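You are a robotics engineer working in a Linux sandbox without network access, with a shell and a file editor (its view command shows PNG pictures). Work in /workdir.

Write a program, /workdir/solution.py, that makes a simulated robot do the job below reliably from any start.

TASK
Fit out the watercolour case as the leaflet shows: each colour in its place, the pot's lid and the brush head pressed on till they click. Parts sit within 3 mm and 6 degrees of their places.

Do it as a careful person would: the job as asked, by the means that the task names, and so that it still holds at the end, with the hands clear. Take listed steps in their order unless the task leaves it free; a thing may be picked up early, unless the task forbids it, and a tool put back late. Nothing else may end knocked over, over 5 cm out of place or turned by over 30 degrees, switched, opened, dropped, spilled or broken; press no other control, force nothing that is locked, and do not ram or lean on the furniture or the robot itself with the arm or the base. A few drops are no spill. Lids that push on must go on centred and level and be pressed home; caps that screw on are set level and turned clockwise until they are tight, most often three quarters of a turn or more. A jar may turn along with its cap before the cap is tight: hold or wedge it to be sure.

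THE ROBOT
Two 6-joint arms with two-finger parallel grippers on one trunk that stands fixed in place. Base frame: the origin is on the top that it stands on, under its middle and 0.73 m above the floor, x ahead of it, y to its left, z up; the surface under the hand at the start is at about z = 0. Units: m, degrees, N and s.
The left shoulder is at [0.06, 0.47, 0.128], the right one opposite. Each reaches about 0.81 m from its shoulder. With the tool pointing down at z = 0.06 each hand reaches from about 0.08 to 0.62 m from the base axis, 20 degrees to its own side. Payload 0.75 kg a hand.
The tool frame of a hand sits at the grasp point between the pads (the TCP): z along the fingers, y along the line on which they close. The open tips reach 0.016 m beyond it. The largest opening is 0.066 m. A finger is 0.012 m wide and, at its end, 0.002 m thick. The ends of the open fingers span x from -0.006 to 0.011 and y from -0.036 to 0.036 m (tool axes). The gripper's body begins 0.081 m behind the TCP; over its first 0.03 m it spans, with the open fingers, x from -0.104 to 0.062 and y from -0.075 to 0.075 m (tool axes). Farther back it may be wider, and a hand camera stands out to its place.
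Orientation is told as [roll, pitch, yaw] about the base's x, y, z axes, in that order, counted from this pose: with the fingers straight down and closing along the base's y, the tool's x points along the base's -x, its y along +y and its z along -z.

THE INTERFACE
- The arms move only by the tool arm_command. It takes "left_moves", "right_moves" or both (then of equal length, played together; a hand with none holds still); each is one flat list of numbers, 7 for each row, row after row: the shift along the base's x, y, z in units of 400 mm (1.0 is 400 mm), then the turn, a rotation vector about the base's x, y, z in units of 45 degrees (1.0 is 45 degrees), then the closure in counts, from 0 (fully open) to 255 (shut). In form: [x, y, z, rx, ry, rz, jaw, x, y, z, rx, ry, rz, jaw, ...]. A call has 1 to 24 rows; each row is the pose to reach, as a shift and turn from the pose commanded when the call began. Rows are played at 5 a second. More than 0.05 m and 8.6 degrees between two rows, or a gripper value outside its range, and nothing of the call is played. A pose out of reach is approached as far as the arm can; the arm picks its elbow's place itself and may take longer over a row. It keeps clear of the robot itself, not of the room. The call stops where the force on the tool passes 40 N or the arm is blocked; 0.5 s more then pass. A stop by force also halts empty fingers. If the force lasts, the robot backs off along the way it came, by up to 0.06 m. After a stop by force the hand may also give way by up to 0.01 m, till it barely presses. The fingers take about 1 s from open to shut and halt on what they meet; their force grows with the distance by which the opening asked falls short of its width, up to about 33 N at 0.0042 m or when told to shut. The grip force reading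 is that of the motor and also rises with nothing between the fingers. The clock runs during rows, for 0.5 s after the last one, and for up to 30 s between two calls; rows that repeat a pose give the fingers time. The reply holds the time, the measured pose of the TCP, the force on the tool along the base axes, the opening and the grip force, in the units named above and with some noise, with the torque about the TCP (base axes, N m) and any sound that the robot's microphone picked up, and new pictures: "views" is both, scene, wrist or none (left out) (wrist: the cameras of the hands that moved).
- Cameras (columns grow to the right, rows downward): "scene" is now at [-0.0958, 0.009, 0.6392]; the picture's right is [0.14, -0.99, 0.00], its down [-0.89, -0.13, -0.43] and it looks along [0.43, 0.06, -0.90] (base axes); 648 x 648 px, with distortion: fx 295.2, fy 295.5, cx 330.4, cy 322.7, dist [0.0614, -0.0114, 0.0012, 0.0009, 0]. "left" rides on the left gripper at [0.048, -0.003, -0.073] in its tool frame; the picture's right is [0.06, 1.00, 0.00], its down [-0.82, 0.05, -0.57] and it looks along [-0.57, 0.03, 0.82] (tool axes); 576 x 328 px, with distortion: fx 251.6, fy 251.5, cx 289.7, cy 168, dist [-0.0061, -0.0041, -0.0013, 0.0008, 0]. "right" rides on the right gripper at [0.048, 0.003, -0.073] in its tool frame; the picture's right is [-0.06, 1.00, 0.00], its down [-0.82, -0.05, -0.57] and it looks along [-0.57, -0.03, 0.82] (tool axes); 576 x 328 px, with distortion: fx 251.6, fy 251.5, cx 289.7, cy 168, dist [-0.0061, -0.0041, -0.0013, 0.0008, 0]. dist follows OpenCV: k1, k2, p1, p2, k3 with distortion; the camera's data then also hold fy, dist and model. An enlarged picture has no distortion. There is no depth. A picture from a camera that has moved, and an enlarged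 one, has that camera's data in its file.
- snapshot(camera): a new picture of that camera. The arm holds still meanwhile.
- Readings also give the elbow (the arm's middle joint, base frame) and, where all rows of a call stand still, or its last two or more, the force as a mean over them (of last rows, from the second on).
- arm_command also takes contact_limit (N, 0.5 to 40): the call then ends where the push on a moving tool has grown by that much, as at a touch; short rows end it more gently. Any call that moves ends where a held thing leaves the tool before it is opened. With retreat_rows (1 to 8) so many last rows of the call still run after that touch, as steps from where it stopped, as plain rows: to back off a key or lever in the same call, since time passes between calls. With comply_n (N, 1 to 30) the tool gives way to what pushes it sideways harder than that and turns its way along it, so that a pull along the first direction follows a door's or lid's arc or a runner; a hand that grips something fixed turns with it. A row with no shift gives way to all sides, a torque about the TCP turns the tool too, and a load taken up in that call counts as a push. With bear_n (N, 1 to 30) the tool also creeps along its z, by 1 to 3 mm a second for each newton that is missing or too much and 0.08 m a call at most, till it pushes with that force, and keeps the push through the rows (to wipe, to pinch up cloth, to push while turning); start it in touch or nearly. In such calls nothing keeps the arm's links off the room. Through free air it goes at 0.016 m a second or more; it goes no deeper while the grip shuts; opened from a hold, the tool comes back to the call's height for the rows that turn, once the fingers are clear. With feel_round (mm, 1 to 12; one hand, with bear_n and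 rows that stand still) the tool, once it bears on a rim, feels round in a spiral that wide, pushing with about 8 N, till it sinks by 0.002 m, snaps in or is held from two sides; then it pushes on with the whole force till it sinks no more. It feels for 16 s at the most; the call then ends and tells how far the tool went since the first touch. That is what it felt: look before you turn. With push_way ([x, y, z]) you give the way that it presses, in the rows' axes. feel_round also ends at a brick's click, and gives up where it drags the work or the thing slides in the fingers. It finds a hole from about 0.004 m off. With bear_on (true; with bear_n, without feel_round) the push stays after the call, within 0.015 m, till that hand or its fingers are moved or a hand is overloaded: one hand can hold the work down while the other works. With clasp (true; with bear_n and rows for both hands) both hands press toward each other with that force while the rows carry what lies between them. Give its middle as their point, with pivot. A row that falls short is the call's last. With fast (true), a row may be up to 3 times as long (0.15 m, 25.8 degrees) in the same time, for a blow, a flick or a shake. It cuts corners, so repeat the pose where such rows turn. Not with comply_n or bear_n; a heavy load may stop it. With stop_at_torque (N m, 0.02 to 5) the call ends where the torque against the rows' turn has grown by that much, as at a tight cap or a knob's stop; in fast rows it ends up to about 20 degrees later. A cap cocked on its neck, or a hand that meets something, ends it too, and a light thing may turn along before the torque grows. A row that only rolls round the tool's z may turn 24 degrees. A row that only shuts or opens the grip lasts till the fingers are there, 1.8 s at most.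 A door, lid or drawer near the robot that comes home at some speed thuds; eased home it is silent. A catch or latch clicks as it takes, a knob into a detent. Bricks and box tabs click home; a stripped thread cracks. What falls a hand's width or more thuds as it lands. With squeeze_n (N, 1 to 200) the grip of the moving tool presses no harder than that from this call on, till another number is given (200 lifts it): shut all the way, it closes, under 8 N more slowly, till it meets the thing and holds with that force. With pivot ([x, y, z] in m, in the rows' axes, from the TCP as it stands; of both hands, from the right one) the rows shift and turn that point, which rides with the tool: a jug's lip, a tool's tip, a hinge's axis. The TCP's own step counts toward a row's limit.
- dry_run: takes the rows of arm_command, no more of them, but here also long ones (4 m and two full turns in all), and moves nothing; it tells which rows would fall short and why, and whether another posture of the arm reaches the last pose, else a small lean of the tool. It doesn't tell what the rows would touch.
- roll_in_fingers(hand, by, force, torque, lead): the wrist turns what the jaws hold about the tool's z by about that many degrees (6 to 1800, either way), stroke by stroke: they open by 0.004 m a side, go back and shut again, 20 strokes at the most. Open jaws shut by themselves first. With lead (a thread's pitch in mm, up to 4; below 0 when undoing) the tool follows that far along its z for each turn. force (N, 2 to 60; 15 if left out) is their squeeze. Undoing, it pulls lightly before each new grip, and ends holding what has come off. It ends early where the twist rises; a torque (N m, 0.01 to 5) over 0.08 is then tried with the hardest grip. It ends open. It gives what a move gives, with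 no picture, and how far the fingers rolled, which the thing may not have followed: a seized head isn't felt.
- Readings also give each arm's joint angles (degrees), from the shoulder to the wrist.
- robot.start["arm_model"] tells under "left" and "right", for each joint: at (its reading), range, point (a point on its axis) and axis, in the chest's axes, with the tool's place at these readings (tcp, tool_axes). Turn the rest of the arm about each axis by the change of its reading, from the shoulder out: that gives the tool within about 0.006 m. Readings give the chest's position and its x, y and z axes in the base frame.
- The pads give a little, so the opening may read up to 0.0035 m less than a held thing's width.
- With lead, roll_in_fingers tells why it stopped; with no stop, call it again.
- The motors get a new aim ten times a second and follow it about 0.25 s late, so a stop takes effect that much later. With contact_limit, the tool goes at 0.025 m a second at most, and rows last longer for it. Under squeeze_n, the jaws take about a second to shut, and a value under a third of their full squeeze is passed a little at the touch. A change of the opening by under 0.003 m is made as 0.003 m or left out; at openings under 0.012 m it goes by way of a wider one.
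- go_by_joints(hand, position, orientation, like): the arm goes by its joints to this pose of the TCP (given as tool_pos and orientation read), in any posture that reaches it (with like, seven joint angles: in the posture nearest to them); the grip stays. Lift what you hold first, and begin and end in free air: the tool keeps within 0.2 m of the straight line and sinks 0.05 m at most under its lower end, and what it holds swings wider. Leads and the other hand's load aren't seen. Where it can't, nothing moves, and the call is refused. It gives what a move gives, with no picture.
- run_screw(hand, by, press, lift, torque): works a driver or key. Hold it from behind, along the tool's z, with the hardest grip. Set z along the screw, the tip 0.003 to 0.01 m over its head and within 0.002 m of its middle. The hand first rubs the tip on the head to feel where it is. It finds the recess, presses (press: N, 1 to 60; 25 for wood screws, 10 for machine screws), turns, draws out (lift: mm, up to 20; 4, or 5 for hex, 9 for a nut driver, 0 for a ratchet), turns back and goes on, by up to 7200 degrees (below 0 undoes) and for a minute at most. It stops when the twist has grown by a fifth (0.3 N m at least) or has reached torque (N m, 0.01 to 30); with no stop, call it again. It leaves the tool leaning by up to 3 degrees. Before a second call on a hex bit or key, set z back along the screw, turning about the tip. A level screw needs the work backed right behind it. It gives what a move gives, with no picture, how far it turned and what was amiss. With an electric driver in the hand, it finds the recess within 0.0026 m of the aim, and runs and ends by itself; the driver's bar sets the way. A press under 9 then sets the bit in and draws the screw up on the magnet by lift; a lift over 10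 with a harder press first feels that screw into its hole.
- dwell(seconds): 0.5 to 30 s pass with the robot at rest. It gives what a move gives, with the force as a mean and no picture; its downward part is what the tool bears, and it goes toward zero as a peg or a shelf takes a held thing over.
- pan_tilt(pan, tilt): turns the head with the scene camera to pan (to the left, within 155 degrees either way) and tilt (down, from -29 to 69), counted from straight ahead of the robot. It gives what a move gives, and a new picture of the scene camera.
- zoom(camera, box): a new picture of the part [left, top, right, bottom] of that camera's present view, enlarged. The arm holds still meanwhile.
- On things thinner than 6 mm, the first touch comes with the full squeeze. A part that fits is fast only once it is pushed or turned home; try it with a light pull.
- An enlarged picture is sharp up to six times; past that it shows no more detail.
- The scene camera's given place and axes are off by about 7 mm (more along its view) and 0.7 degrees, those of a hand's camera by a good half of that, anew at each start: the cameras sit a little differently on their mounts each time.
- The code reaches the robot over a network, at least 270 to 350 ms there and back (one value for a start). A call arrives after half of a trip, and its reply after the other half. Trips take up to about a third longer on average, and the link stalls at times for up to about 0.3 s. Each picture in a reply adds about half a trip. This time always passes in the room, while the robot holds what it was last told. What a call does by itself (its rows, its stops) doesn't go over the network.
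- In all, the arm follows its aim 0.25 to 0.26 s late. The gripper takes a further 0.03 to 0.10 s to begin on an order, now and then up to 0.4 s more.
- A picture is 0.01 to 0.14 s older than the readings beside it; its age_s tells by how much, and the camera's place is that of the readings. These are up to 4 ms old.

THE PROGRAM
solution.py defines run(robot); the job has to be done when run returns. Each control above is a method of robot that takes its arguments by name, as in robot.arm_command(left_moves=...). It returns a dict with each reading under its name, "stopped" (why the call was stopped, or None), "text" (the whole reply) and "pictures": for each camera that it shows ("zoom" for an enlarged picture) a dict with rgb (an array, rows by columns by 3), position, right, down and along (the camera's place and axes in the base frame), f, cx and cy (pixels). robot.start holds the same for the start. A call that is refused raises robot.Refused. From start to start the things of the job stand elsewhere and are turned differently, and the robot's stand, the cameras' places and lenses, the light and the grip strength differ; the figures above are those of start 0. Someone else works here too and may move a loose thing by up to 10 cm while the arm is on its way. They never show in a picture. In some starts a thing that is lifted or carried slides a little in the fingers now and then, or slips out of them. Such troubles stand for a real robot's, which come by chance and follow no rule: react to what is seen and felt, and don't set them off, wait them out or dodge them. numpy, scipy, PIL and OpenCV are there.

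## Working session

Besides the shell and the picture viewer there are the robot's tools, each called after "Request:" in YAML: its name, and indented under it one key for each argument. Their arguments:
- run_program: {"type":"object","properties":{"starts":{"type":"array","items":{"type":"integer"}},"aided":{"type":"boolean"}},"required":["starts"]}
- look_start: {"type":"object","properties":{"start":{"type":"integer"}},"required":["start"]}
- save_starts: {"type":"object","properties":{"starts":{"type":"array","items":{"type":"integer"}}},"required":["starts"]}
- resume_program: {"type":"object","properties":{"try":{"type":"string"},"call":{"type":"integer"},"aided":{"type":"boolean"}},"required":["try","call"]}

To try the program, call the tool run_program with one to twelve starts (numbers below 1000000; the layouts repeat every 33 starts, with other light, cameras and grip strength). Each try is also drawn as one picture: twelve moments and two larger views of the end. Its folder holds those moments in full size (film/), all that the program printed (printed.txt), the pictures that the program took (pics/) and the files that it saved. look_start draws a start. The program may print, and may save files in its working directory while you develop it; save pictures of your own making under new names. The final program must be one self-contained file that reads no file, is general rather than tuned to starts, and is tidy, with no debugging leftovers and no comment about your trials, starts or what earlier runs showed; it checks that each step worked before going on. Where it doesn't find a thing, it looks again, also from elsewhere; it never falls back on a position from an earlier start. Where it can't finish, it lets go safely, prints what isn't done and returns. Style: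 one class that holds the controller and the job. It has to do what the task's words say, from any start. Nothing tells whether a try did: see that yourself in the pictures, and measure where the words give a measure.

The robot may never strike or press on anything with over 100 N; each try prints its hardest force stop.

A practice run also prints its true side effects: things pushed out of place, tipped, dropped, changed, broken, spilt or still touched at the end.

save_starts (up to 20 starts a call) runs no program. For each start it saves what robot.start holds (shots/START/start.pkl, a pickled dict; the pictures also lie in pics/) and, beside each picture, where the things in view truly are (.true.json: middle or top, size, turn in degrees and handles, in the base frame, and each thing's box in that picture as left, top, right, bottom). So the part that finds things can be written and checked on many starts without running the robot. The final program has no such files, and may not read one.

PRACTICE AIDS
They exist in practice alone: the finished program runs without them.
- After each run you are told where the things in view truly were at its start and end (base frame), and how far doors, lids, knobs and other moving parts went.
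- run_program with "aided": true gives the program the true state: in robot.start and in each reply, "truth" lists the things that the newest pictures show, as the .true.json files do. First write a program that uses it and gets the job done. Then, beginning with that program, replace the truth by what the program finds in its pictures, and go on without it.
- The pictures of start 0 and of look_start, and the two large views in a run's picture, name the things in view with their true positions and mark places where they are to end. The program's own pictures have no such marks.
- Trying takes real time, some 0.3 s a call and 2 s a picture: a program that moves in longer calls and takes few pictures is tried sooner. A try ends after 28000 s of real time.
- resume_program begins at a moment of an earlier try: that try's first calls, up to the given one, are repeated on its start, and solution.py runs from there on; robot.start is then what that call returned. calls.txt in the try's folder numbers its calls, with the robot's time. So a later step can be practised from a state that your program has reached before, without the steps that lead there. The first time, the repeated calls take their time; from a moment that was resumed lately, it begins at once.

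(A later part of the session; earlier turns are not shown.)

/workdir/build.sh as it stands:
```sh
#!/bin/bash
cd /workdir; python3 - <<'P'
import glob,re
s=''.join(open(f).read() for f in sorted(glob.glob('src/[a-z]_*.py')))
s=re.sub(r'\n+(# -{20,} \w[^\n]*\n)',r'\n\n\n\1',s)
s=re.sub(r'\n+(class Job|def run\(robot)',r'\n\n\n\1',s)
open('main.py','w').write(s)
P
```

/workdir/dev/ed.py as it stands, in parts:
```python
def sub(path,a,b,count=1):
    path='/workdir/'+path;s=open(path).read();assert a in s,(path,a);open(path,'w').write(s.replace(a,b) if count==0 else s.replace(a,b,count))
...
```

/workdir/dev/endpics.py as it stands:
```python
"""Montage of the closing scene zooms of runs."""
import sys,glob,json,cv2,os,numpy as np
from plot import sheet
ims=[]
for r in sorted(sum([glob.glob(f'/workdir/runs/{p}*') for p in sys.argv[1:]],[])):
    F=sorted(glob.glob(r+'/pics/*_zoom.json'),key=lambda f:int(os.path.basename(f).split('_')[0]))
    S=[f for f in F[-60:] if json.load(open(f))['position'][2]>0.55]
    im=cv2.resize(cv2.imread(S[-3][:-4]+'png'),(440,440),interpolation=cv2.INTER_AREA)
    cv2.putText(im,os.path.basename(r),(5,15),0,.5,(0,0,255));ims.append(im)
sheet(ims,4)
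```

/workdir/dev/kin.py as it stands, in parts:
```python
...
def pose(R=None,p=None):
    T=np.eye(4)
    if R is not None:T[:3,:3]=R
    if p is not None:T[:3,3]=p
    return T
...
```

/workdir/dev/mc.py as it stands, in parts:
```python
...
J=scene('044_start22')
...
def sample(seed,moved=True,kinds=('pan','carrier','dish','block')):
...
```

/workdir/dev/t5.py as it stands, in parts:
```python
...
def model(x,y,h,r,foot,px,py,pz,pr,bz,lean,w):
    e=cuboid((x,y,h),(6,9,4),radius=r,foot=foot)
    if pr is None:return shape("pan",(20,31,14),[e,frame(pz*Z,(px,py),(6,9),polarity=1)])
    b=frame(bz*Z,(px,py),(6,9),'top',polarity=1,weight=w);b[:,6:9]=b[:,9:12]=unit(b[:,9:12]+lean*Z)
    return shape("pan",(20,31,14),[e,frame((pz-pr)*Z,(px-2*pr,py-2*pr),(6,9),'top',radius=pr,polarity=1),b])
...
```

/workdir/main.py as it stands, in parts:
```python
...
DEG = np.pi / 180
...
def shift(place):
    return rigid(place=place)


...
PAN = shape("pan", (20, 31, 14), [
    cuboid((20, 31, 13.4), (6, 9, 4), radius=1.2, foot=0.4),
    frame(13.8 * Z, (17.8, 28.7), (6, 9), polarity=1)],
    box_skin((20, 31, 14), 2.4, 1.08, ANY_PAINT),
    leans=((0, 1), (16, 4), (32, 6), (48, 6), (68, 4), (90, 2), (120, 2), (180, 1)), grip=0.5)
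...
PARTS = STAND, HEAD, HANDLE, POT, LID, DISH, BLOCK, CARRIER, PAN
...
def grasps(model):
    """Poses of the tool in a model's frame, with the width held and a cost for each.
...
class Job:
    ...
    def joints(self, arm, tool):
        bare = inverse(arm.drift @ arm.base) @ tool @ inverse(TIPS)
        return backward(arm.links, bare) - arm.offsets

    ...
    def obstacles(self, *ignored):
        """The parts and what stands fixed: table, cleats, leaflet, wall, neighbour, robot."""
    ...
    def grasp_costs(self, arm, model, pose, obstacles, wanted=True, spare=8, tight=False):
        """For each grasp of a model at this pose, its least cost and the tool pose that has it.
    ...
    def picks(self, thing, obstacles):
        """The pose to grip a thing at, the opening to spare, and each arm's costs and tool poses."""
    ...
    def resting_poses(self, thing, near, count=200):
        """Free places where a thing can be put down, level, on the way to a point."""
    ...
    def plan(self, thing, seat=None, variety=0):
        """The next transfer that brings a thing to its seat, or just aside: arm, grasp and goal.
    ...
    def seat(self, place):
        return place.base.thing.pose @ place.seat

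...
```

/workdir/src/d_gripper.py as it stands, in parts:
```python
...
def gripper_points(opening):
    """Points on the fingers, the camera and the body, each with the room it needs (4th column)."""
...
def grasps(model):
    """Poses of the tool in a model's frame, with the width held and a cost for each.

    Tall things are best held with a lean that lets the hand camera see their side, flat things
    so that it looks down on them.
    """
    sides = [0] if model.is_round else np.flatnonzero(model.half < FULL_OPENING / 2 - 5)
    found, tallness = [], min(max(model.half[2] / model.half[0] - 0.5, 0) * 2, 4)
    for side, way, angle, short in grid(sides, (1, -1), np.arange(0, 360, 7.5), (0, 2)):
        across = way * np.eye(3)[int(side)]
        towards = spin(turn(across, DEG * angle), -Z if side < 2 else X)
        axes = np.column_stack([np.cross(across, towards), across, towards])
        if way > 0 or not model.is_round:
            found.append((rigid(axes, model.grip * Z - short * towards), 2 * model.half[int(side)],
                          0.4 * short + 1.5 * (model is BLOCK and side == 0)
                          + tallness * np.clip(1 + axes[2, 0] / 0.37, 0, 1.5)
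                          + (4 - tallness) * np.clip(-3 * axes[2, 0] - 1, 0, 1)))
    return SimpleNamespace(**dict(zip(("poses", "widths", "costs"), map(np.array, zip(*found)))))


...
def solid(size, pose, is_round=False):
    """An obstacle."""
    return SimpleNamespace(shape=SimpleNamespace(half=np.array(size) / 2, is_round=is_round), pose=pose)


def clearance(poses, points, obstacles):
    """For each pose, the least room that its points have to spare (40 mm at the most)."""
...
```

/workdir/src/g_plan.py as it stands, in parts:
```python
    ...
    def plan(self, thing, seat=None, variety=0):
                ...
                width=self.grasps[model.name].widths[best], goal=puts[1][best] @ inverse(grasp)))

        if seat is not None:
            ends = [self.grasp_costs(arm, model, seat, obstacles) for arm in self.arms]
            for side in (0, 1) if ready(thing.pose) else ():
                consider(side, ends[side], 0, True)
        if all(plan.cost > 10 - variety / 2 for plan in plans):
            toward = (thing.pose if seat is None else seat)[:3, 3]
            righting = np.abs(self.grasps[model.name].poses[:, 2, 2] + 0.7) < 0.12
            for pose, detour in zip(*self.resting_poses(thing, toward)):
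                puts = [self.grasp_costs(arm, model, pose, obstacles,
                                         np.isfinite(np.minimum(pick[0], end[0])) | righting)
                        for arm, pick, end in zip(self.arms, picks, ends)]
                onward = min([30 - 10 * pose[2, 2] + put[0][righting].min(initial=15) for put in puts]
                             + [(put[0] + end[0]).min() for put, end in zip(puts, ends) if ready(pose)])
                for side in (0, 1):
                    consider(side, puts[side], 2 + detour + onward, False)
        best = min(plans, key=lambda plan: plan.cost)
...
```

```bash
cd /workdir/dev; cat mc.py | cut -c1-260; cat mc2.py | cut -c1-260; cat sol_dev.py
```

```text
from scn import *
import json,time
LAY=pickle.load(open('/workdir/dev/layouts.pkl','rb'))
J=scene('044_start22')
J.is_allowed=lambda arm,tool,ask:room_to_base(arm.links,J.joints(arm,tool))>(-3 if ask else 18)
def truth(s):
    T={}
    for fn in glob.glob(f'/workdir/shots/{s}/pics/*.true.json'):
        for t in json.load(open(fn))['things']:T[(t['name'],tuple(t['centre']))]=t
    return list(T.values())
def setup(L,n):
    J.case.pose,J.board.pose,J.leaflet.pose=LAY[L];J.things=[J.board,J.case];J.places=places_in(J.case);fill(J,n)
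def valid(t):
    foot=J.case.pose@shift(-26*Z);hull=np.pad(t.shape.hull,((0,0),(0,1)))
    real=[solid((210,40,44),foot),solid((40,292,44),foot),solid(2*LEAFLET.half+[100,0,0],J.leaflet.pose),solid((105,105,100),np.eye(4),True),J.case,solid((100,3000,2000),foot@shift(415*X))]+[solid((208,208,100),shift(a.links.shoulder*[1,1,0]),True) for a in J.
    return clearance(t.pose[None],hull,real)[0]>4 and not J.off_limits(t.pose[:3,3])
def sample(seed,moved=True,kinds=('pan','carrier','dish','block')):
    r=np.random.default_rng(seed)
    while 1:
        L=r.integers(28);T=truth(L);t=T[r.integers(len(T))]
        m={'pan':PAN,'carrier':CARRIER,'dish':DISH,'block':BLOCK}[t['name'].split()[-1]]
        if m.name not in kinds:continue
        idx={'carrier':0,'dish':14,'block':15}.get(m.name) if m is not PAN else 2+list(PAINTS).index(t['name'].split()[0])
        setup(L,idx);c=1000*np.array(t['centre']);a=r.uniform(0,7);c[:2]+=moved*r.uniform(30,100)*np.array([np.cos(a),np.sin(a)])+r.uniform(-5,5,2)
        R=turn(Z,r.uniform(0,7))
        if m is PAN and t['tilt']>60:R=R@turn(Y,DEG*t['tilt'])
        th=SimpleNamespace(shape=m,pose=shift(c)@R,looks=0);pts=carry(th.pose,m.hull);g=J.ground(pts,0)
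        if np.ptp(g)>1 and not (J.ground(c[None],-3)[0]==g.max()):continue
        if g.max()>20:continue
        th.pose[2,3]+=g.max()-pts[:,2].min()
        if valid(th):J.things.append(th);return L,th,J.places[idx]
def solve(th,place):
    steps=[]
    for k in range(5):
        p=J.plan(th,J.seat(place))
        if not p:return False,steps
        steps.append((p.arm.name[0],round(float(p.cost),1),round(float(np.linalg.norm(gap(getattr(p,'pick',p.grasp),p.grasp)[3:])/DEG))))
        if p.final:return True,steps
        th.pose=p.goal
    return False,steps
def quick(th):
    ob=J.obstacles(th);best=np.inf
    for arm in J.arms:
        c,T=J.grasp_costs(arm,th.shape,th.pose,ob);k=np.isfinite(c)
        if k.any():best=min(best,np.where(room_to_base(arm.links,J.joints(arm,T[k]))>-3,c[k],np.inf).min())
    return best
if __name__=='__main__':
    a,b,moved=map(int,sys.argv[1:4]);bad=0;t0=time.time();hard=0
    for seed in (range(a,b) if len(sys.argv)<5 else eval(sys.argv[4])):
        L,th,pl=sample(seed,moved);p0=th.pose
        if quick(th)<8 and p0[2,2]>.5:continue
        hard+=1;ok,st=solve(th,pl);bad+=not ok
        if not ok or any(s[2] for s in st):print(seed,'ok ' if ok else 'BAD',L,th.shape.name,p0[:3,3].round(),'up %.0f'%p0[2,2],'rel leaflet y %.0f'%carry(inverse(J.leaflet.pose),p0[None,:3,3])[0,1],st,flush=True)
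    print('bad',bad,'hard',hard,'of',b-a,'%.0fs'%(time.time()-t0))
from mc import *
a,b=map(int,sys.argv[1:3]);bad=0;n=0;t0=time.time()
for seed in range(a,b):
    L,th,pl=sample(seed,1,('pan',));r=np.random.default_rng(seed);low=carry(th.pose,PAN.hull)[:,2].min()
    th.pose=rigid((turn(Z,r.uniform(0,7))@[turn(Y,np.pi/2),turn(X,np.pi/2),turn(X,np.pi)][seed%3])[:3,:3],th.pose[:3,3]);th.pose[2,3]+=low-carry(th.pose,PAN.hull)[:,2].min()
    if not valid(th):continue
    p0=th.pose;ok,st=solve(th,pl);n+=1
    if not ok or len(st)>2+(seed%3==2):print(seed,ok,L,p0[:3,3].round(),'up %.0f'%p0[2,2],st,flush=True)
    if time.time()-t0>480:break
print(n,time.time()-t0)
import sys
sys.path.insert(0,'/workdir');sys.path.insert(0,'/workdir/dev')
from devjob import *
def run(robot):
    J=Dev(robot);J.limit=8;J.go()
```

```bash
cd /workdir/dev; (timeout 170 python3 mc.py 0 400 1 > /tmp/m1.txt 2>&1 &) ; timeout 170 python3 mc2.py 0 40 > /tmp/m2.txt 2>&1; sleep 2; cut -c1-200 /tmp/m1.txt | tail -30; cut -c1-200 /tmp/m2.txt | tail; cat /workdir/solution.py
```

```text
22 ok  21 pan [187. 498.  10.] up 0 rel leaflet y 419 [('l', 51.6, 36), ('l', 16.0, 0), ('l', 2.5, 0)]
328 BAD 27 pan [102. 251.  10.] up 0 rel leaflet y 165 [('l', 40.2, 0), ('l', 38.9, 0), ('l', 38.8, 0), ('l', 39.1, 0), ('l', 39.1, 0)]
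0 True 23 [324. 410.  22.] up 0 [('l', 39.2, 0), ('l', 15.1, 0), ('l', 2.2, 0)]
6 True 12 [141. 349.  10.] up 0 [('l', 41.1, 0), ('l', 15.8, 0), ('l', 2.5, 0)]
7 True 13 [260. 432.  28.] up 0 [('l', 39.9, 0), ('l', 16.1, 0), ('l', 3.1, 0)]
11 True 15 [225. 289.  19.] up -1 [('l', 47.2, 0), ('l', 38.6, 0), ('l', 14.8, 0), ('l', 2.3, 0)]
12 True 17 [255. 130.  22.] up 0 [('l', 38.9, 0), ('l', 24.3, 0), ('l', 2.9, 0)]
16 True 15 [170. 305.  16.] up 0 [('l', 39.6, 0), ('l', 14.9, 0), ('l', 2.4, 0)]
import sys,pickle
sys.path.insert(0,'/workdir');sys.path.insert(0,'/workdir/dev')
from devjob import *
import main
def run(robot):
    here=np.array(robot.start['left_tool_pos'])
    J=Dev(robot);J.limit=10
    if np.linalg.norm(here-[0.3232, 0.1432, 0.2655])<.002:
        J.log('FORCED');plain=main.dodges;J.limit=14;J.only=[p for p in['far carrier','near carrier']+[n+' pan' for n in list(PAINTS)[:8]]];done=set()
        def forced(model):
            w=plain(model);r=np.random.default_rng(len(done))
            if model is not PAN or J.tag in done:return w
            done.add(J.tag);J.grasps['pan'].costs=base+30*(J.grasps['pan'].widths<30)
            c=[x for x in w if abs(x[2])>10];c=c[r.integers(len(c))]
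            return [(0,*c[1:])]+[(x[0]+30,*x[1:]) for x in w]
        base=J.grasps['pan'].costs.copy();take=J.take
        def tk(*a):
            J.grasps['pan'].costs=base;return take(*a)
        J.take=tk;ap=J.approach
        main.dodges=forced
    J.go()
```

```bash
cd /workdir; ./build.sh; cp dev/sol_dev.py solution.py; cd dev; cat > t32.py <<'P'
from mc import *
L,th,pl=sample(328,1);print(pl.name,th.pose.round(2),J.seat(pl)[:3,3],PAN.half)
for k in range(5):
    p=J.plan(th,J.seat(pl));print(p.arm.name,p.cost,p.width,p.goal[:3,3].round(),p.goal[2,:3].round(2),p.grasp[:3,2].round(2),(J.joints(p.arm,p.goal@p.grasp)/DEG).round());th.pose=p.goal
    if p.final:break
P
time python3 t32.py
```

```text
grey pan [[ -0.    -0.79  -0.61 102.11]
 [  0.    -0.61   0.79 251.26]
 [ -1.     0.     0.    10.  ]
 [  0.     0.     0.     1.  ]] [358.32  83.06  47.3 ] [10.  15.5  7. ]
left 40.350693929844695 14.0 [157. 133.  10.] [-1. -0.  0.] [ 1. -0.  0.] [-73.  11. 117.  -0.  52. -97.]
left 39.1325362545353 14.0 [162.  45.  10.] [-1. -0.  0.] [ 1. -0. -0.] [ -76.   24.   96.   -0.   60. -110.]
left 39.085350370368694 14.0 [140.  31.  10.] [-1. -0.  0.] [ 0.99 -0.13 -0.  ] [ -76.   23.   99.   -7.   53. -126.]
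left 39.38135378837934 14.0 [165.  -3.  10.] [-1. -0.  0.] [ 0.99 -0.13 -0.  ] [ -74.   29.   88.   -7.   59. -119.]
right 39.01403568309727 14.0 [142. -23.  10.] [-1. -0.  0.] [ 1. -0. -0.] [79. 28. 90.  0. 62. 15.]
real	0m33.662s
user	0m33.327s
sys	0m0.106s
```

```bash
cd /workdir/dev; cat > t32.py <<'P'
from mc import *
L,th,pl=sample(328,1);print(pl.name,th.pose.round(2),J.seat(pl)[:3,3],PAN.half)
G=J.grasps['pan'];righting=np.abs(G.poses[:,2,2]+.7)<.12
for k in range(3):
    ob=J.obstacles(th);g,sp,picks=J.picks(th,ob);print([c[righting].round(1)[np.isfinite(c[righting])] for c,_ in picks],[G.widths[righting][np.isfinite(c[righting])] for c,_ in picks])
    R,c=J.resting_poses(th,J.seat(pl)[:3,3]);print(len(R),np.unique(R[:,2,2].round(),return_counts=True),c.min(),c.max())
    p=J.plan(th,J.seat(pl));print(p.arm.name,p.cost,p.width,p.goal[:3,3].round(),p.goal[2,:3].round(2),p.grasp[:3,2].round(2),(J.joints(p.arm,p.goal@p.grasp)/DEG).round());th.pose=p.goal
    if p.final:break
P
time python3 t32.py
```

```text
grey pan [[ -0.    -0.79  -0.61 102.11]
 [  0.    -0.61   0.79 251.26]
 [ -1.     0.     0.    10.  ]
 [  0.     0.     0.     1.  ]] [358.32  83.06  47.3 ] [10.  15.5  7. ]
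[array([], dtype=float64), array([], dtype=float64)] [array([], dtype=float64), array([], dtype=float64)]
200 (array([0., 1.]), array([114,  86])) 1.735144606133904 2.3434781382575354
left 40.3610790266237 14.0 [301. 267.  22.] [-1. -0.  0.] [ 1. -0. -0.] [-40.   5. 123.  -0.  52.   7.]
[array([5.8, 6.6, 4.6, 5.3, 3.5, 4.2, 6.4, 7.1, 5.8, 6.6, 4.6, 5.3, 3.5, 4.2, 6.4, 7.1]), array([], dtype=float64)] [array([31., 31., 31., 31., 31., 31., 31., 31., 31., 31., 31., 31., 31., 31., 31., 31.]), array([], dtype=float64)]
200 (array([0., 1.]), array([102,  98])) 1.3270512444760794 2.029242923272747
left 15.35914177532069 31.0 [315. 281.  19.] [ 0. -0.  1.] [ 0.61 -0.   -0.79] [-14.  15. 120. -37.  67. -44.]
[array([3.6, 4.3, 9.1, 9.7, 7.8, 8.4, 6.1, 6.7, 3.6, 4.3, 9.1, 9.7, 7.8, 8.4, 6.1, 6.7]), array([], dtype=float64)] [array([31., 31., 31., 31., 31., 31., 31., 31., 31., 31., 31., 31., 31., 31., 31., 31.]), array([], dtype=float64)]
200 (array([1.]), array([200])) 1.3421287153849764 1.9927285183345753
left 2.490479776370843 31.0 [358.  83.  47.] [-0. -0.  1.] [-0. -0. -1.] [-53.  31.  76.   0.  72.  37.]
real	0m15.497s
user	0m15.293s
sys	0m0.064s
```

```bash
cd /workdir/dev; cat > t32.py <<'P'
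from mc import *
L,th,pl=sample(328,1);print(pl.name,th.pose.round(2),J.seat(pl)[:3,3],PAN.half)
G=J.grasps['pan'];righting=np.abs(G.poses[:,2,2]+.7)<.12
for k in range(3):
    rs=copy.deepcopy(J.random)
    ob=J.obstacles(th);g,sp,picks=J.picks(th,ob);print([c[righting].round(1)[np.isfinite(c[righting])] for c,_ in picks])
    R,c=J.resting_poses(th,J.seat(pl)[:3,3]);print(len(R),np.unique(R[:,2,2].round(),return_counts=True),c.min(),c.max())
    for a,pk in zip(J.arms,picks):
        print(np.sort([(J.grasp_costs(a,PAN,r,ob,np.isfinite(pk[0]))[0]+pk[0]).min() for r in R if r[2,2]>.9])[:6].round(1))
    J.random=rs
    p=J.plan(th,J.seat(pl));print(p.arm.name,p.cost,p.width,p.goal[:3,3].round(),p.goal[2,:3].round(2),p.grasp[:3,2].round(2),(J.joints(p.arm,p.goal@p.grasp)/DEG).round());th.pose=p.goal
    if p.final:break
P
time python3 t32.py
```

```text
grey pan [[ -0.    -0.79  -0.61 102.11]
 [  0.    -0.61   0.79 251.26]
 [ -1.     0.     0.    10.  ]
 [  0.     0.     0.     1.  ]] [358.32  83.06  47.3 ] [10.  15.5  7. ]
[array([], dtype=float64), array([], dtype=float64)]
200 (array([0., 1.]), array([114,  86])) 1.735144606133904 2.3434781382575354
[inf inf inf inf inf inf]
[inf inf inf inf inf inf]
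left 40.350693929844695 14.0 [157. 133.  10.] [-1. -0.  0.] [ 1. -0.  0.] [-73.  11. 117.  -0.  52. -97.]
[array([], dtype=float64), array([3.8, 4.5, 3.8, 4.5])]
200 (array([0., 1.]), array([117,  83])) 1.344026034461945 2.245543086478545
[inf inf inf inf inf inf]
[inf inf inf inf inf inf]
left 39.1325362545353 14.0 [162.  45.  10.] [-1. -0.  0.] [ 1. -0. -0.] [ -76.   24.   96.   -0.   60. -110.]
[array([6.2, 7. , 6.2, 7. ]), array([3.6, 4.3, 3.6, 4.3])]
200 (array([0., 1.]), array([103,  97])) 1.3144363905390994 2.220609495322969
[inf inf inf inf inf inf]
[inf inf inf inf inf inf]
left 39.085350370368694 14.0 [140.  31.  10.] [-1. -0.  0.] [ 0.99 -0.13 -0.  ] [ -76.   23.   99.   -7.   53. -126.]
real	0m23.206s
user	0m23.005s
sys	0m0.084s
```

```bash
cd /workdir; PYTHONPATH=dev python3 - <<'P'
from ed import *
sub('src/d_gripper.py','''    return SimpleNamespace(**dict(zip(("poses", "widths", "costs"), map(np.array, zip(*found)))))
''','''    poses, widths, costs = map(np.array, zip(*found))
    floor = solid((999, 999, 100), shift(-(50 + model.half[2]) * Z))
    righting = (np.abs(poses[:, 2, 2] + 0.7) < 0.12) & (clearance(poses, gripper_points(40), [floor]) > 0.3)
    return SimpleNamespace(poses=poses, widths=widths, costs=costs, righting=righting)
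''')
sub('src/d_gripper.py','''    so that it looks down on them.
''','''    so that it looks down on them. The righting grasps can set a thing upright from its side.
''')
sub('src/g_plan.py','''            righting = np.abs(self.grasps[model.name].poses[:, 2, 2] + 0.7) < 0.12
''','''            righting = self.grasps[model.name].righting
''')
P
./build.sh; cd dev; python3 - <<'P'
from off import *
for m in PARTS:
    G=grasps(m);old=np.abs(G.poses[:,2,2]+.7)<.12
    print(m.name,old.sum(),G.righting.sum(),sorted({(round(float(p[2,2]),2),int(np.sign(p[2,0])),int(w)) for p,w in zip(G.poses[G.righting],G.widths[G.righting])}))
P
```

```text
stand 48 32 [(-0.79, -1, 40), (-0.79, 1, 40), (-0.71, -1, 40), (-0.61, -1, 40)]
head 12 8 [(-0.79, -1, 12), (-0.79, 1, 12), (-0.71, -1, 12), (-0.61, -1, 12)]
handle 12 12 [(-0.79, -1, 12), (-0.79, 1, 12), (-0.71, -1, 12), (-0.71, 1, 12), (-0.61, -1, 12), (-0.61, 1, 12)]
pot 12 10 [(-0.79, -1, 42), (-0.79, 1, 42), (-0.71, -1, 42), (-0.71, 1, 42), (-0.61, -1, 42)]
lid 12 7 [(-0.79, -1, 41), (-0.79, 1, 41), (-0.71, -1, 41), (-0.61, -1, 41)]
dish 12 8 [(-0.79, -1, 50), (-0.79, 1, 50), (-0.71, -1, 50), (-0.61, -1, 50)]
block 48 32 [(-0.79, -1, 32), (-0.79, -1, 50), (-0.79, 1, 32), (-0.79, 1, 50), (-0.71, -1, 32), (-0.71, -1, 50), (-0.61, -1, 32), (-0.61, -1, 50)]
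carrier 24 16 [(-0.79, -1, 38), (-0.79, 1, 38), (-0.71, -1, 38), (-0.61, -1, 38)]
pan 48 32 [(-0.79, -1, 20), (-0.79, -1, 31), (-0.79, 1, 20), (-0.79, 1, 31), (-0.71, -1, 20), (-0.71, -1, 31), (-0.61, -1, 20), (-0.61, -1, 31)]
```

Request:
run_program:
  starts: [54,60,86,87,88,89,90,93]
  aided: true

```text
start 54: the program ran to its end; ended at 1444 s after 799 calls; force stops 0; side effects: none; picture: runs/051_start54/film.png
truly, at the start (base frame, m): pan carrier middle [0.503, -0.202, 0.018], turned 91.0 degrees; pan carrier middle [0.163, -0.008, 0.014], turned -10.0 degrees; yellow paint pan middle [0.339, 0.324, 0.019], turned -91.0 degrees; orange paint pan middle [0.414, 0.251, 0.019], turned -160.0 degrees; red paint pan middle [0.518, 0.307, 0.019], turned -40.0 degrees; pink paint pan middle [0.179, 0.463, 0.01], turned 54.0 degrees; purple paint pan middle [0.309, 0.405, 0.019], turned -8.0 degrees; blue paint pan middle [0.23, 0.202, 0.019], turned -131.0 degrees; teal paint pan middle [0.418, 0.503, 0.013], turned -1.0 degrees; green paint pan middle [0.505, 0.478, 0.019], turned -97.0 degrees; beige paint pan middle [0.295, 0.282, 0.019], turned 126.0 degrees; brown paint pan middle [0.411, 0.364, 0.019], turned -6.0 degrees; grey paint pan middle [0.172, 0.326, 0.007], turned -10.0 degrees; black paint pan middle [0.18, 0.224, 0.007], turned -22.0 degrees; mixing dish middle [0.169, -0.211, 0.009], turned -51.0 degrees; blotting block middle [0.42, -0.105, 0.023], turned -90.0 degrees
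truly, at the end (base frame, m): pan carrier middle [0.357, 0.12, 0.039], turned 90.0 degrees; pan carrier middle [0.417, 0.12, 0.039], turned -90.0 degrees; yellow paint pan middle [0.417, 0.185, 0.047], turned -90.0 degrees; orange paint pan middle [0.417, 0.159, 0.047], turned -91.0 degrees; red paint pan middle [0.417, 0.133, 0.047], turned 89.0 degrees; pink paint pan middle [0.417, 0.107, 0.047], turned -90.0 degrees; purple paint pan middle [0.417, 0.081, 0.047], turned -90.0 degrees; blue paint pan middle [0.417, 0.056, 0.047], turned 90.0 degrees; teal paint pan middle [0.357, 0.185, 0.047], turned -90.0 degrees; green paint pan middle [0.357, 0.159, 0.047], turned 90.0 degrees; beige paint pan middle [0.357, 0.133, 0.047], turned 90.0 degrees; brown paint pan middle [0.357, 0.107, 0.047], turned -90.0 degrees; grey paint pan middle [0.357, 0.082, 0.047], turned -89.0 degrees; black paint pan middle [0.357, 0.056, 0.047], turned 90.0 degrees; mixing dish middle [0.3, 0.17, 0.04], turned 167.0 degrees; blotting block middle [0.3, 0.094, 0.041], turned -90.0 degrees
The case is fitted out.

start 60: the program ran to its end; ended at 1894 s after 1059 calls; force stops 0; side effects: none; picture: runs/051_start60/film.png
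truly, at the start (base frame, m): pan carrier middle [0.475, -0.183, 0.018], turned -90.0 degrees; pan carrier middle [0.405, -0.183, 0.018], turned -90.0 degrees; yellow paint pan middle [0.447, 0.334, 0.019], turned -64.0 degrees; orange paint pan middle [0.489, 0.166, 0.019], turned 30.0 degrees; red paint pan middle [0.19, 0.175, 0.014], turned 136.0 degrees; pink paint pan middle [0.226, 0.513, 0.01], turned 122.0 degrees; purple paint pan middle [0.235, 0.054, 0.019], turned -158.0 degrees; blue paint pan middle [0.525, 0.501, 0.007], turned 73.0 degrees; teal paint pan middle [0.478, 0.425, 0.019], turned 36.0 degrees; green paint pan middle [0.346, 0.422, 0.019], turned 168.0 degrees; beige paint pan middle [0.263, 0.249, 0.019], turned -99.0 degrees; brown paint pan middle [0.356, 0.512, 0.007], turned -123.0 degrees; grey paint pan middle [0.18, 0.264, 0.01], turned 155.0 degrees; black paint pan middle [0.51, 0.076, 0.019], turned 105.0 degrees; mixing dish middle [0.186, -0.175, 0.016], turned -13.0 degrees; blotting block middle [0.491, 0.016, 0.023], turned 102.0 degrees
truly, at the end (base frame, m): pan carrier middle [0.358, 0.119, 0.039], turned -90.0 degrees; pan carrier middle [0.418, 0.119, 0.039], turned -90.0 degrees; yellow paint pan middle [0.418, 0.184, 0.047], turned -90.0 degrees; orange paint pan middle [0.418, 0.158, 0.047], turned 90.0 degrees; red paint pan middle [0.418, 0.132, 0.047], turned -90.0 degrees; pink paint pan middle [0.418, 0.106, 0.047], turned 90.0 degrees; purple paint pan middle [0.418, 0.08, 0.047], turned 90.0 degrees; blue paint pan middle [0.418, 0.054, 0.047], turned -90.0 degrees; teal paint pan middle [0.357, 0.184, 0.047], turned -90.0 degrees; green paint pan middle [0.357, 0.158, 0.047], turned 90.0 degrees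; beige paint pan middle [0.357, 0.132, 0.047], turned -90.0 degrees; brown paint pan middle [0.358, 0.106, 0.047], turned -90.0 degrees; grey paint pan middle [0.357, 0.081, 0.047], turned 90.0 degrees; black paint pan middle [0.358, 0.055, 0.047], turned 90.0 degrees; mixing dish middle [0.299, 0.168, 0.04], turned -51.0 degrees; blotting block middle [0.3, 0.093, 0.041], turned 90.0 degrees
The case is fitted out.

start 86: the program ran to its end; ended at 1589 s after 861 calls; force stops 0; side effects: none; picture: runs/051_start86/film.png
truly, at the start (base frame, m): pan carrier middle [0.475, -0.183, 0.018], turned -90.0 degrees; pan carrier middle [0.405, -0.183, 0.018], turned -90.0 degrees; yellow paint pan middle [0.204, 0.475, 0.019], turned -47.0 degrees; orange paint pan middle [0.507, 0.405, 0.019], turned 179.0 degrees; red paint pan middle [0.365, 0.295, 0.019], turned 74.0 degrees; pink paint pan middle [0.18, 0.301, 0.007], turned -147.0 degrees; purple paint pan middle [0.202, 0.111, 0.019], turned 73.0 degrees; blue paint pan middle [0.548, 0.415, 0.007], turned 17.0 degrees; teal paint pan middle [0.496, 0.316, 0.019], turned 156.0 degrees; green paint pan middle [0.228, 0.241, 0.019], turned 170.0 degrees; beige paint pan middle [0.535, 0.15, 0.01], turned -16.0 degrees; brown paint pan middle [0.203, 0.167, 0.019], turned -149.0 degrees; grey paint pan middle [0.473, 0.246, 0.019], turned 6.0 degrees; black paint pan middle [0.292, 0.545, 0.007], turned 110.0 degrees; mixing dish middle [0.327, -0.202, 0.021], turned -76.0 degrees; blotting block middle [0.54, -0.221, 0.017], turned 72.0 degrees
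truly, at the end (base frame, m): pan carrier middle [0.357, 0.121, 0.039], turned -90.0 degrees; pan carrier middle [0.416, 0.122, 0.039], turned -90.0 degrees; yellow paint pan middle [0.416, 0.187, 0.047], turned 90.0 degrees; orange paint pan middle [0.416, 0.161, 0.047], turned 90.0 degrees; red paint pan middle [0.416, 0.135, 0.047], turned 90.0 degrees; pink paint pan middle [0.416, 0.109, 0.047], turned 90.0 degrees; purple paint pan middle [0.417, 0.082, 0.047], turned 90.0 degrees; blue paint pan middle [0.417, 0.057, 0.047], turned -90.0 degrees; teal paint pan middle [0.356, 0.186, 0.047], turned 90.0 degrees; green paint pan middle [0.357, 0.16, 0.047], turned 90.0 degrees; beige paint pan middle [0.357, 0.134, 0.047], turned 90.0 degrees; brown paint pan middle [0.357, 0.108, 0.047], turned -90.0 degrees; grey paint pan middle [0.357, 0.082, 0.047], turned -90.0 degrees; black paint pan middle [0.357, 0.056, 0.047], turned -90.0 degrees; mixing dish middle [0.299, 0.171, 0.04], turned 30.0 degrees; blotting block middle [0.298, 0.094, 0.041], turned 90.0 degrees
The case is fitted out.

start 87: the program ran to its end; ended at 1463 s after 793 calls; force stops 0; side effects: none; picture: runs/051_start87/film.png
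truly, at the start (base frame, m): pan carrier middle [0.503, -0.202, 0.018], turned 91.0 degrees; pan carrier middle [0.163, -0.008, 0.014], turned -10.0 degrees; yellow paint pan middle [0.339, 0.324, 0.019], turned -91.0 degrees; orange paint pan middle [0.414, 0.251, 0.019], turned -160.0 degrees; red paint pan middle [0.518, 0.307, 0.019], turned -40.0 degrees; pink paint pan middle [0.179, 0.463, 0.01], turned 54.0 degrees; purple paint pan middle [0.309, 0.405, 0.019], turned -8.0 degrees; blue paint pan middle [0.23, 0.202, 0.019], turned -131.0 degrees; teal paint pan middle [0.418, 0.503, 0.013], turned -1.0 degrees; green paint pan middle [0.505, 0.478, 0.019], turned -97.0 degrees; beige paint pan middle [0.295, 0.282, 0.019], turned 126.0 degrees; brown paint pan middle [0.411, 0.364, 0.019], turned -6.0 degrees; grey paint pan middle [0.172, 0.326, 0.007], turned -10.0 degrees; black paint pan middle [0.18, 0.224, 0.007], turned -22.0 degrees; mixing dish middle [0.169, -0.211, 0.009], turned -51.0 degrees; blotting block middle [0.42, -0.105, 0.023], turned -90.0 degrees
truly, at the end (base frame, m): pan carrier middle [0.358, 0.12, 0.039], turned 90.0 degrees; pan carrier middle [0.418, 0.121, 0.039], turned -90.0 degrees; yellow paint pan middle [0.417, 0.186, 0.047], turned -90.0 degrees; orange paint pan middle [0.417, 0.16, 0.047], turned -90.0 degrees; red paint pan middle [0.417, 0.133, 0.047], turned 90.0 degrees; pink paint pan middle [0.417, 0.108, 0.047], turned -90.0 degrees; purple paint pan middle [0.418, 0.081, 0.047], turned -90.0 degrees; blue paint pan middle [0.418, 0.055, 0.047], turned 90.0 degrees; teal paint pan middle [0.358, 0.185, 0.047], turned -90.0 degrees; green paint pan middle [0.358, 0.159, 0.047], turned 90.0 degrees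; beige paint pan middle [0.358, 0.133, 0.047], turned 90.0 degrees; brown paint pan middle [0.358, 0.107, 0.047], turned -90.0 degrees; grey paint pan middle [0.359, 0.081, 0.047], turned -90.0 degrees; black paint pan middle [0.359, 0.055, 0.047], turned -90.0 degrees; mixing dish middle [0.3, 0.17, 0.04], turned 164.0 degrees; blotting block middle [0.299, 0.094, 0.041], turned -90.0 degrees
The case is fitted out.

start 88: the program ran to its end; ended at 2094 s after 1057 calls; force stops 0; side effects: none; picture: runs/051_start88/film.png
truly, at the start (base frame, m): pan carrier middle [0.486, -0.202, 0.018], turned -87.0 degrees; pan carrier middle [0.393, -0.301, 0.018], turned 86.0 degrees; yellow paint pan middle [0.517, 0.095, 0.019], turned 47.0 degrees; orange paint pan middle [0.232, 0.481, 0.007], turned -67.0 degrees; red paint pan middle [0.545, 0.283, 0.007], turned 67.0 degrees; pink paint pan middle [0.22, 0.399, 0.019], turned 89.0 degrees; purple paint pan middle [0.543, 0.029, 0.01], turned 168.0 degrees; blue paint pan middle [0.29, 0.496, 0.007], turned 94.0 degrees; teal paint pan middle [0.508, 0.185, 0.019], turned -143.0 degrees; green paint pan middle [0.365, 0.455, 0.007], turned 83.0 degrees; beige paint pan middle [0.167, 0.073, 0.007], turned -167.0 degrees; brown paint pan middle [0.5, 0.435, 0.019], turned -11.0 degrees; grey paint pan middle [0.181, 0.153, 0.007], turned 35.0 degrees; black paint pan middle [0.188, 0.317, 0.014], turned 54.0 degrees; mixing dish middle [0.311, -0.168, 0.021], turned -74.0 degrees; blotting block middle [0.217, -0.177, 0.023], turned 28.0 degrees
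truly, at the end (base frame, m): pan carrier middle [0.416, 0.071, 0.039], turned -90.0 degrees; pan carrier middle [0.356, 0.071, 0.039], turned -90.0 degrees; yellow paint pan middle [0.416, 0.135, 0.047], turned 90.0 degrees; orange paint pan middle [0.416, 0.11, 0.047], turned 90.0 degrees; red paint pan middle [0.416, 0.084, 0.047], turned 90.0 degrees; pink paint pan middle [0.416, 0.058, 0.047], turned -90.0 degrees; purple paint pan middle [0.416, 0.032, 0.047], turned 90.0 degrees; blue paint pan middle [0.416, 0.006, 0.047], turned 90.0 degrees; teal paint pan middle [0.356, 0.136, 0.047], turned -90.0 degrees; green paint pan middle [0.356, 0.109, 0.047], turned -90.0 degrees; beige paint pan middle [0.356, 0.084, 0.047], turned 90.0 degrees; brown paint pan middle [0.355, 0.058, 0.047], turned -90.0 degrees; grey paint pan middle [0.356, 0.032, 0.047], turned -90.0 degrees; black paint pan middle [0.356, 0.006, 0.047], turned -90.0 degrees; mixing dish middle [0.298, 0.12, 0.04], turned -127.0 degrees; blotting block middle [0.299, 0.045, 0.041], turned -90.0 degrees
The case is fitted out.

start 89: the program ran to its end; ended at 1767 s after 930 calls; force stops 1, the hardest at 47 N; side effects: none; picture: runs/051_start89/film.png
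truly, at the start (base frame, m): pan carrier middle [0.494, -0.143, 0.018], turned 114.0 degrees; pan carrier middle [0.405, -0.083, 0.018], turned -90.0 degrees; yellow paint pan middle [0.315, 0.535, 0.019], turned 24.0 degrees; orange paint pan middle [0.519, 0.545, 0.019], turned 69.0 degrees; red paint pan middle [0.185, 0.564, 0.007], turned 168.0 degrees; pink paint pan middle [0.164, 0.298, 0.007], turned 36.0 degrees; purple paint pan middle [0.183, 0.243, 0.007], turned -5.0 degrees; blue paint pan middle [0.243, 0.558, 0.019], turned 147.0 degrees; teal paint pan middle [0.534, 0.312, 0.01], turned -90.0 degrees; green paint pan middle [0.428, 0.624, 0.007], turned 132.0 degrees; beige paint pan middle [0.339, 0.376, 0.019], turned -135.0 degrees; brown paint pan middle [0.226, 0.38, 0.019], turned 33.0 degrees; grey paint pan middle [0.485, 0.191, 0.019], turned 32.0 degrees; black paint pan middle [0.439, 0.471, 0.019], turned -167.0 degrees; mixing dish middle [0.177, -0.142, 0.015], turned 173.0 degrees; blotting block middle [0.314, -0.011, 0.023], turned -61.0 degrees
truly, at the end (base frame, m): pan carrier middle [0.356, 0.22, 0.039], turned -90.0 degrees; pan carrier middle [0.416, 0.221, 0.039], turned -90.0 degrees; yellow paint pan middle [0.416, 0.286, 0.047], turned -90.0 degrees; orange paint pan middle [0.416, 0.26, 0.047], turned -90.0 degrees; red paint pan middle [0.416, 0.234, 0.047], turned -90.0 degrees; pink paint pan middle [0.416, 0.208, 0.047], turned 90.0 degrees; purple paint pan middle [0.416, 0.182, 0.047], turned -90.0 degrees; blue paint pan middle [0.416, 0.156, 0.047], turned -90.0 degrees; teal paint pan middle [0.356, 0.285, 0.047], turned -90.0 degrees; green paint pan middle [0.356, 0.259, 0.047], turned 90.0 degrees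; beige paint pan middle [0.356, 0.233, 0.047], turned 90.0 degrees; brown paint pan middle [0.356, 0.207, 0.047], turned -90.0 degrees; grey paint pan middle [0.356, 0.181, 0.047], turned 90.0 degrees; black paint pan middle [0.356, 0.155, 0.047], turned 90.0 degrees; mixing dish middle [0.298, 0.27, 0.04], turned 74.0 degrees; blotting block middle [0.298, 0.194, 0.041], turned -89.0 degrees
The case is fitted out.

start 90: the program ran to its end; ended at 1909 s after 992 calls; force stops 0; side effects: none; picture: runs/051_start90/film.png
truly, at the start (base frame, m): pan carrier middle [0.483, -0.207, 0.018], turned -78.0 degrees; pan carrier middle [0.405, -0.183, 0.018], turned -90.0 degrees; yellow paint pan middle [0.234, 0.118, 0.019], turned 98.0 degrees; orange paint pan middle [0.499, 0.126, 0.019], turned 100.0 degrees; red paint pan middle [0.55, 0.406, 0.007], turned 80.0 degrees; pink paint pan middle [0.31, 0.343, 0.019], turned 72.0 degrees; purple paint pan middle [0.323, 0.529, 0.007], turned -108.0 degrees; blue paint pan middle [0.376, 0.486, 0.019], turned 118.0 degrees; teal paint pan middle [0.183, 0.297, 0.01], turned -141.0 degrees; green paint pan middle [0.455, 0.508, 0.01], turned 173.0 degrees; beige paint pan middle [0.312, 0.409, 0.019], turned 147.0 degrees; brown paint pan middle [0.161, 0.363, 0.007], turned 166.0 degrees; grey paint pan middle [0.527, 0.47, 0.016], turned 71.0 degrees; black paint pan middle [0.492, 0.236, 0.019], turned 149.0 degrees; mixing dish middle [0.56, -0.197, 0.009], turned 4.0 degrees; blotting block middle [0.179, 0.031, 0.011], turned 101.0 degrees
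truly, at the end (base frame, m): pan carrier middle [0.357, 0.121, 0.039], turned 90.0 degrees; pan carrier middle [0.417, 0.121, 0.039], turned 90.0 degrees; yellow paint pan middle [0.417, 0.186, 0.047], turned 90.0 degrees; orange paint pan middle [0.417, 0.16, 0.047], turned 90.0 degrees; red paint pan middle [0.417, 0.134, 0.047], turned -90.0 degrees; pink paint pan middle [0.417, 0.108, 0.047], turned -90.0 degrees; purple paint pan middle [0.417, 0.082, 0.047], turned -91.0 degrees; blue paint pan middle [0.417, 0.056, 0.047], turned -90.0 degrees; teal paint pan middle [0.357, 0.186, 0.047], turned 90.0 degrees; green paint pan middle [0.358, 0.16, 0.047], turned -90.0 degrees; beige paint pan middle [0.357, 0.134, 0.047], turned 90.0 degrees; brown paint pan middle [0.357, 0.108, 0.047], turned -90.0 degrees; grey paint pan middle [0.357, 0.082, 0.047], turned -90.0 degrees; black paint pan middle [0.358, 0.056, 0.047], turned 90.0 degrees; mixing dish middle [0.3, 0.171, 0.04], turned 62.0 degrees; blotting block middle [0.301, 0.095, 0.041], turned 90.0 degrees
The case is fitted out.

start 93: the program ran to its end; ended at 1570 s after 865 calls; force stops 0; side effects: none; picture: runs/051_start93/film.png
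truly, at the start (base frame, m): pan carrier middle [0.475, -0.183, 0.018], turned -90.0 degrees; pan carrier middle [0.405, -0.183, 0.018], turned -90.0 degrees; yellow paint pan middle [0.447, 0.334, 0.019], turned -64.0 degrees; orange paint pan middle [0.489, 0.166, 0.019], turned 30.0 degrees; red paint pan middle [0.19, 0.175, 0.014], turned 136.0 degrees; pink paint pan middle [0.226, 0.513, 0.01], turned 122.0 degrees; purple paint pan middle [0.235, 0.054, 0.019], turned -158.0 degrees; blue paint pan middle [0.525, 0.501, 0.007], turned 73.0 degrees; teal paint pan middle [0.478, 0.425, 0.019], turned 36.0 degrees; green paint pan middle [0.346, 0.422, 0.019], turned 168.0 degrees; beige paint pan middle [0.263, 0.249, 0.019], turned -99.0 degrees; brown paint pan middle [0.356, 0.512, 0.007], turned -123.0 degrees; grey paint pan middle [0.18, 0.264, 0.01], turned 155.0 degrees; black paint pan middle [0.51, 0.076, 0.019], turned 105.0 degrees; mixing dish middle [0.186, -0.175, 0.016], turned -13.0 degrees; blotting block middle [0.491, 0.016, 0.023], turned 102.0 degrees
truly, at the end (base frame, m): pan carrier middle [0.357, 0.121, 0.039], turned -90.0 degrees; pan carrier middle [0.417, 0.121, 0.039], turned -90.0 degrees; yellow paint pan middle [0.417, 0.186, 0.047], turned -90.0 degrees; orange paint pan middle [0.417, 0.16, 0.047], turned 90.0 degrees; red paint pan middle [0.417, 0.134, 0.047], turned -90.0 degrees; pink paint pan middle [0.417, 0.108, 0.047], turned 90.0 degrees; purple paint pan middle [0.417, 0.082, 0.047], turned 90.0 degrees; blue paint pan middle [0.417, 0.056, 0.047], turned -90.0 degrees; teal paint pan middle [0.356, 0.186, 0.047], turned -90.0 degrees; green paint pan middle [0.357, 0.16, 0.047], turned 90.0 degrees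; beige paint pan middle [0.357, 0.134, 0.047], turned -90.0 degrees; brown paint pan middle [0.357, 0.108, 0.047], turned -90.0 degrees; grey paint pan middle [0.357, 0.082, 0.047], turned 90.0 degrees; black paint pan middle [0.357, 0.056, 0.047], turned 90.0 degrees; mixing dish middle [0.299, 0.171, 0.04], turned -43.0 degrees; blotting block middle [0.299, 0.094, 0.041], turned 90.0 degrees
The case is fitted out.
```

```bash
cd /workdir; for r in runs/051_*; do echo "== $r"; grep -hE "TROUBLE|SHORT|STOPPED|EXC|END|CHECK.*False|REVIEW.*False|NOT HOME|STUCK|SKEW|thud" $r/log.txt | cut -c1-200; done; cd dev; python3 endpics.py 051_start54 051_start60 051_start86 051_start87 051_start88 051_start89 051_start90 051_start93
```

```text
== runs/051_start54
87 780s   NOT HOME [ 0.2  0.1  0.7 -1.  -4.6 -0.2]
186 1420s REVIEW dish False 0.79 [-1.4 -0.1  2.6  0.6  0.5  0. ]
192 1444s END real 1349 cpu 124 []
== runs/051_start60
134 1199s STOPPED stopped in row 6 (left hand): the held thing left the tool; the commanded pose is now the measured one
134 1199s TROUBLE stopped in row 6 (left hand): the held thing left the tool; the commanded pose is now the measured one
141 1290s CHECK block False 0.83 [ 0.3 -2.3  3.7 -7.9 -0.   0.3]
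144 1301s CHECK block False 0.81 [ 0.3 -2.   4.4 -9.5  0.2  0.5]
204 1653s REVIEW black pan False 0.54 [-0.7 -1.3  2.3 -3.8  5.8  0.4] black grey 2.95
205 1653s REVIEW dish False 0.80 [-1.2 -0.9  2.6  0.6  0.6  0.1]
206 1653s REVIEW block False 0.65 [-0.9  0.1  3.  -2.3  6.3 -0.3]
211 1671s CHECK black pan False 0.66 [-0.   1.4  0.9 14.9  0.2  0.6] black grey 2.15
219 1701s CHECK black pan False 0.82 [-0.1  2.   2.1 20.9  0.8 -0. ] black grey 0.86
228 1751s REVIEW pink pan False 0.62 [-0.8  0.9  2.  10.7 -0.6 -0.3] pink beige 3.05
237 1751s REVIEW dish False 0.81 [-1.4 -1.2  2.9 -0.7  0.3  0. ]
238 1751s REVIEW block False 0.65 [-0.9  0.1  3.  -2.2  6.3 -0.3]
243 1770s CHECK pink pan False 0.56 [ 1.   0.4  3.2  5.2 -3.5  0.7] pink brown 2.97
247 1780s CHECK block False 0.63 [ 1.7  1.6  1.9 -3.3 -5.4  1.5]
251 1799s CHECK pink pan False 0.72 [ 0.   1.5  2.2 16.2  0.2  0. ] pink brown 2.90
273 1865s REVIEW dish False 0.81 [-1.4 -1.2  2.9 -0.7  0.3  0. ]
279 1894s END real 1660 cpu 173 []
== runs/051_start86
91 792s TROUBLE the pan is not where it was
114 1016s TROUBLE the pan is not where it was
190 1578s END real 1381 cpu 196 []
== runs/051_start87
55 483s SHORT ["left hand out of reach, approached as far as the arm can: row 5 (row 5: the arm would meet the robot's body; short by 0.004 m and 0.0 degrees)"] [  7.  -7. 148.  -3.  64.  -7.]
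55 483s TROUBLE the left hand can't get there
189 1451s END real 1288 cpu 173 []
== runs/051_start88
41 398s CHECK yellow pan False 0.68 [-0.4  0.   2.6  0.1 -0.6  0.4] yellow orange 2.83
72 669s TROUBLE the pan is not where it was
191 1817s   NOT HOME [ 0.   0.6  7.5  0.6 -0.2 -0.1]
236 2061s REVIEW block False 0.69 [-1.   0.5  3.2  2.6  6.5  0.9]
241 2094s END real 1668 cpu 226 []
== runs/051_start89
61 578s STOPPED stopped in row 4 (left hand): the force on the tool passed its limit at 47 N (the readings are from after the stop); the commanded pose is now the measured one
61 578s TROUBLE stopped in row 4 (left hand): the force on the tool passed its limit at 47 N (the readings are from after the stop); the commanded pose is now the measured one
187 1566s   NOT HOME [-0.1 -1.4 11.1 -0.7 -0.1  0.3]
232 1757s END real 1511 cpu 224 []
== runs/051_start90
28 305s TROUBLE the fingers closed to 0 mm on the carrier
80 745s TROUBLE the pan is not where it was
85 847s TROUBLE the pan is not where it was
116 1140s TROUBLE the pan is not where it was
206 1881s REVIEW block False 0.68 [-0.9  0.2  3.1 -2.4  6.2 -0.4]
211 1909s END real 1697 cpu 296 []
== runs/051_start93
148 1240s   NOT HOME [-0.5 -0.3  5.9  0.3 -0.2 -0.2]
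161 1328s TROUBLE the lid has missed its seat
201 1560s END real 1365 cpu 147 []
```

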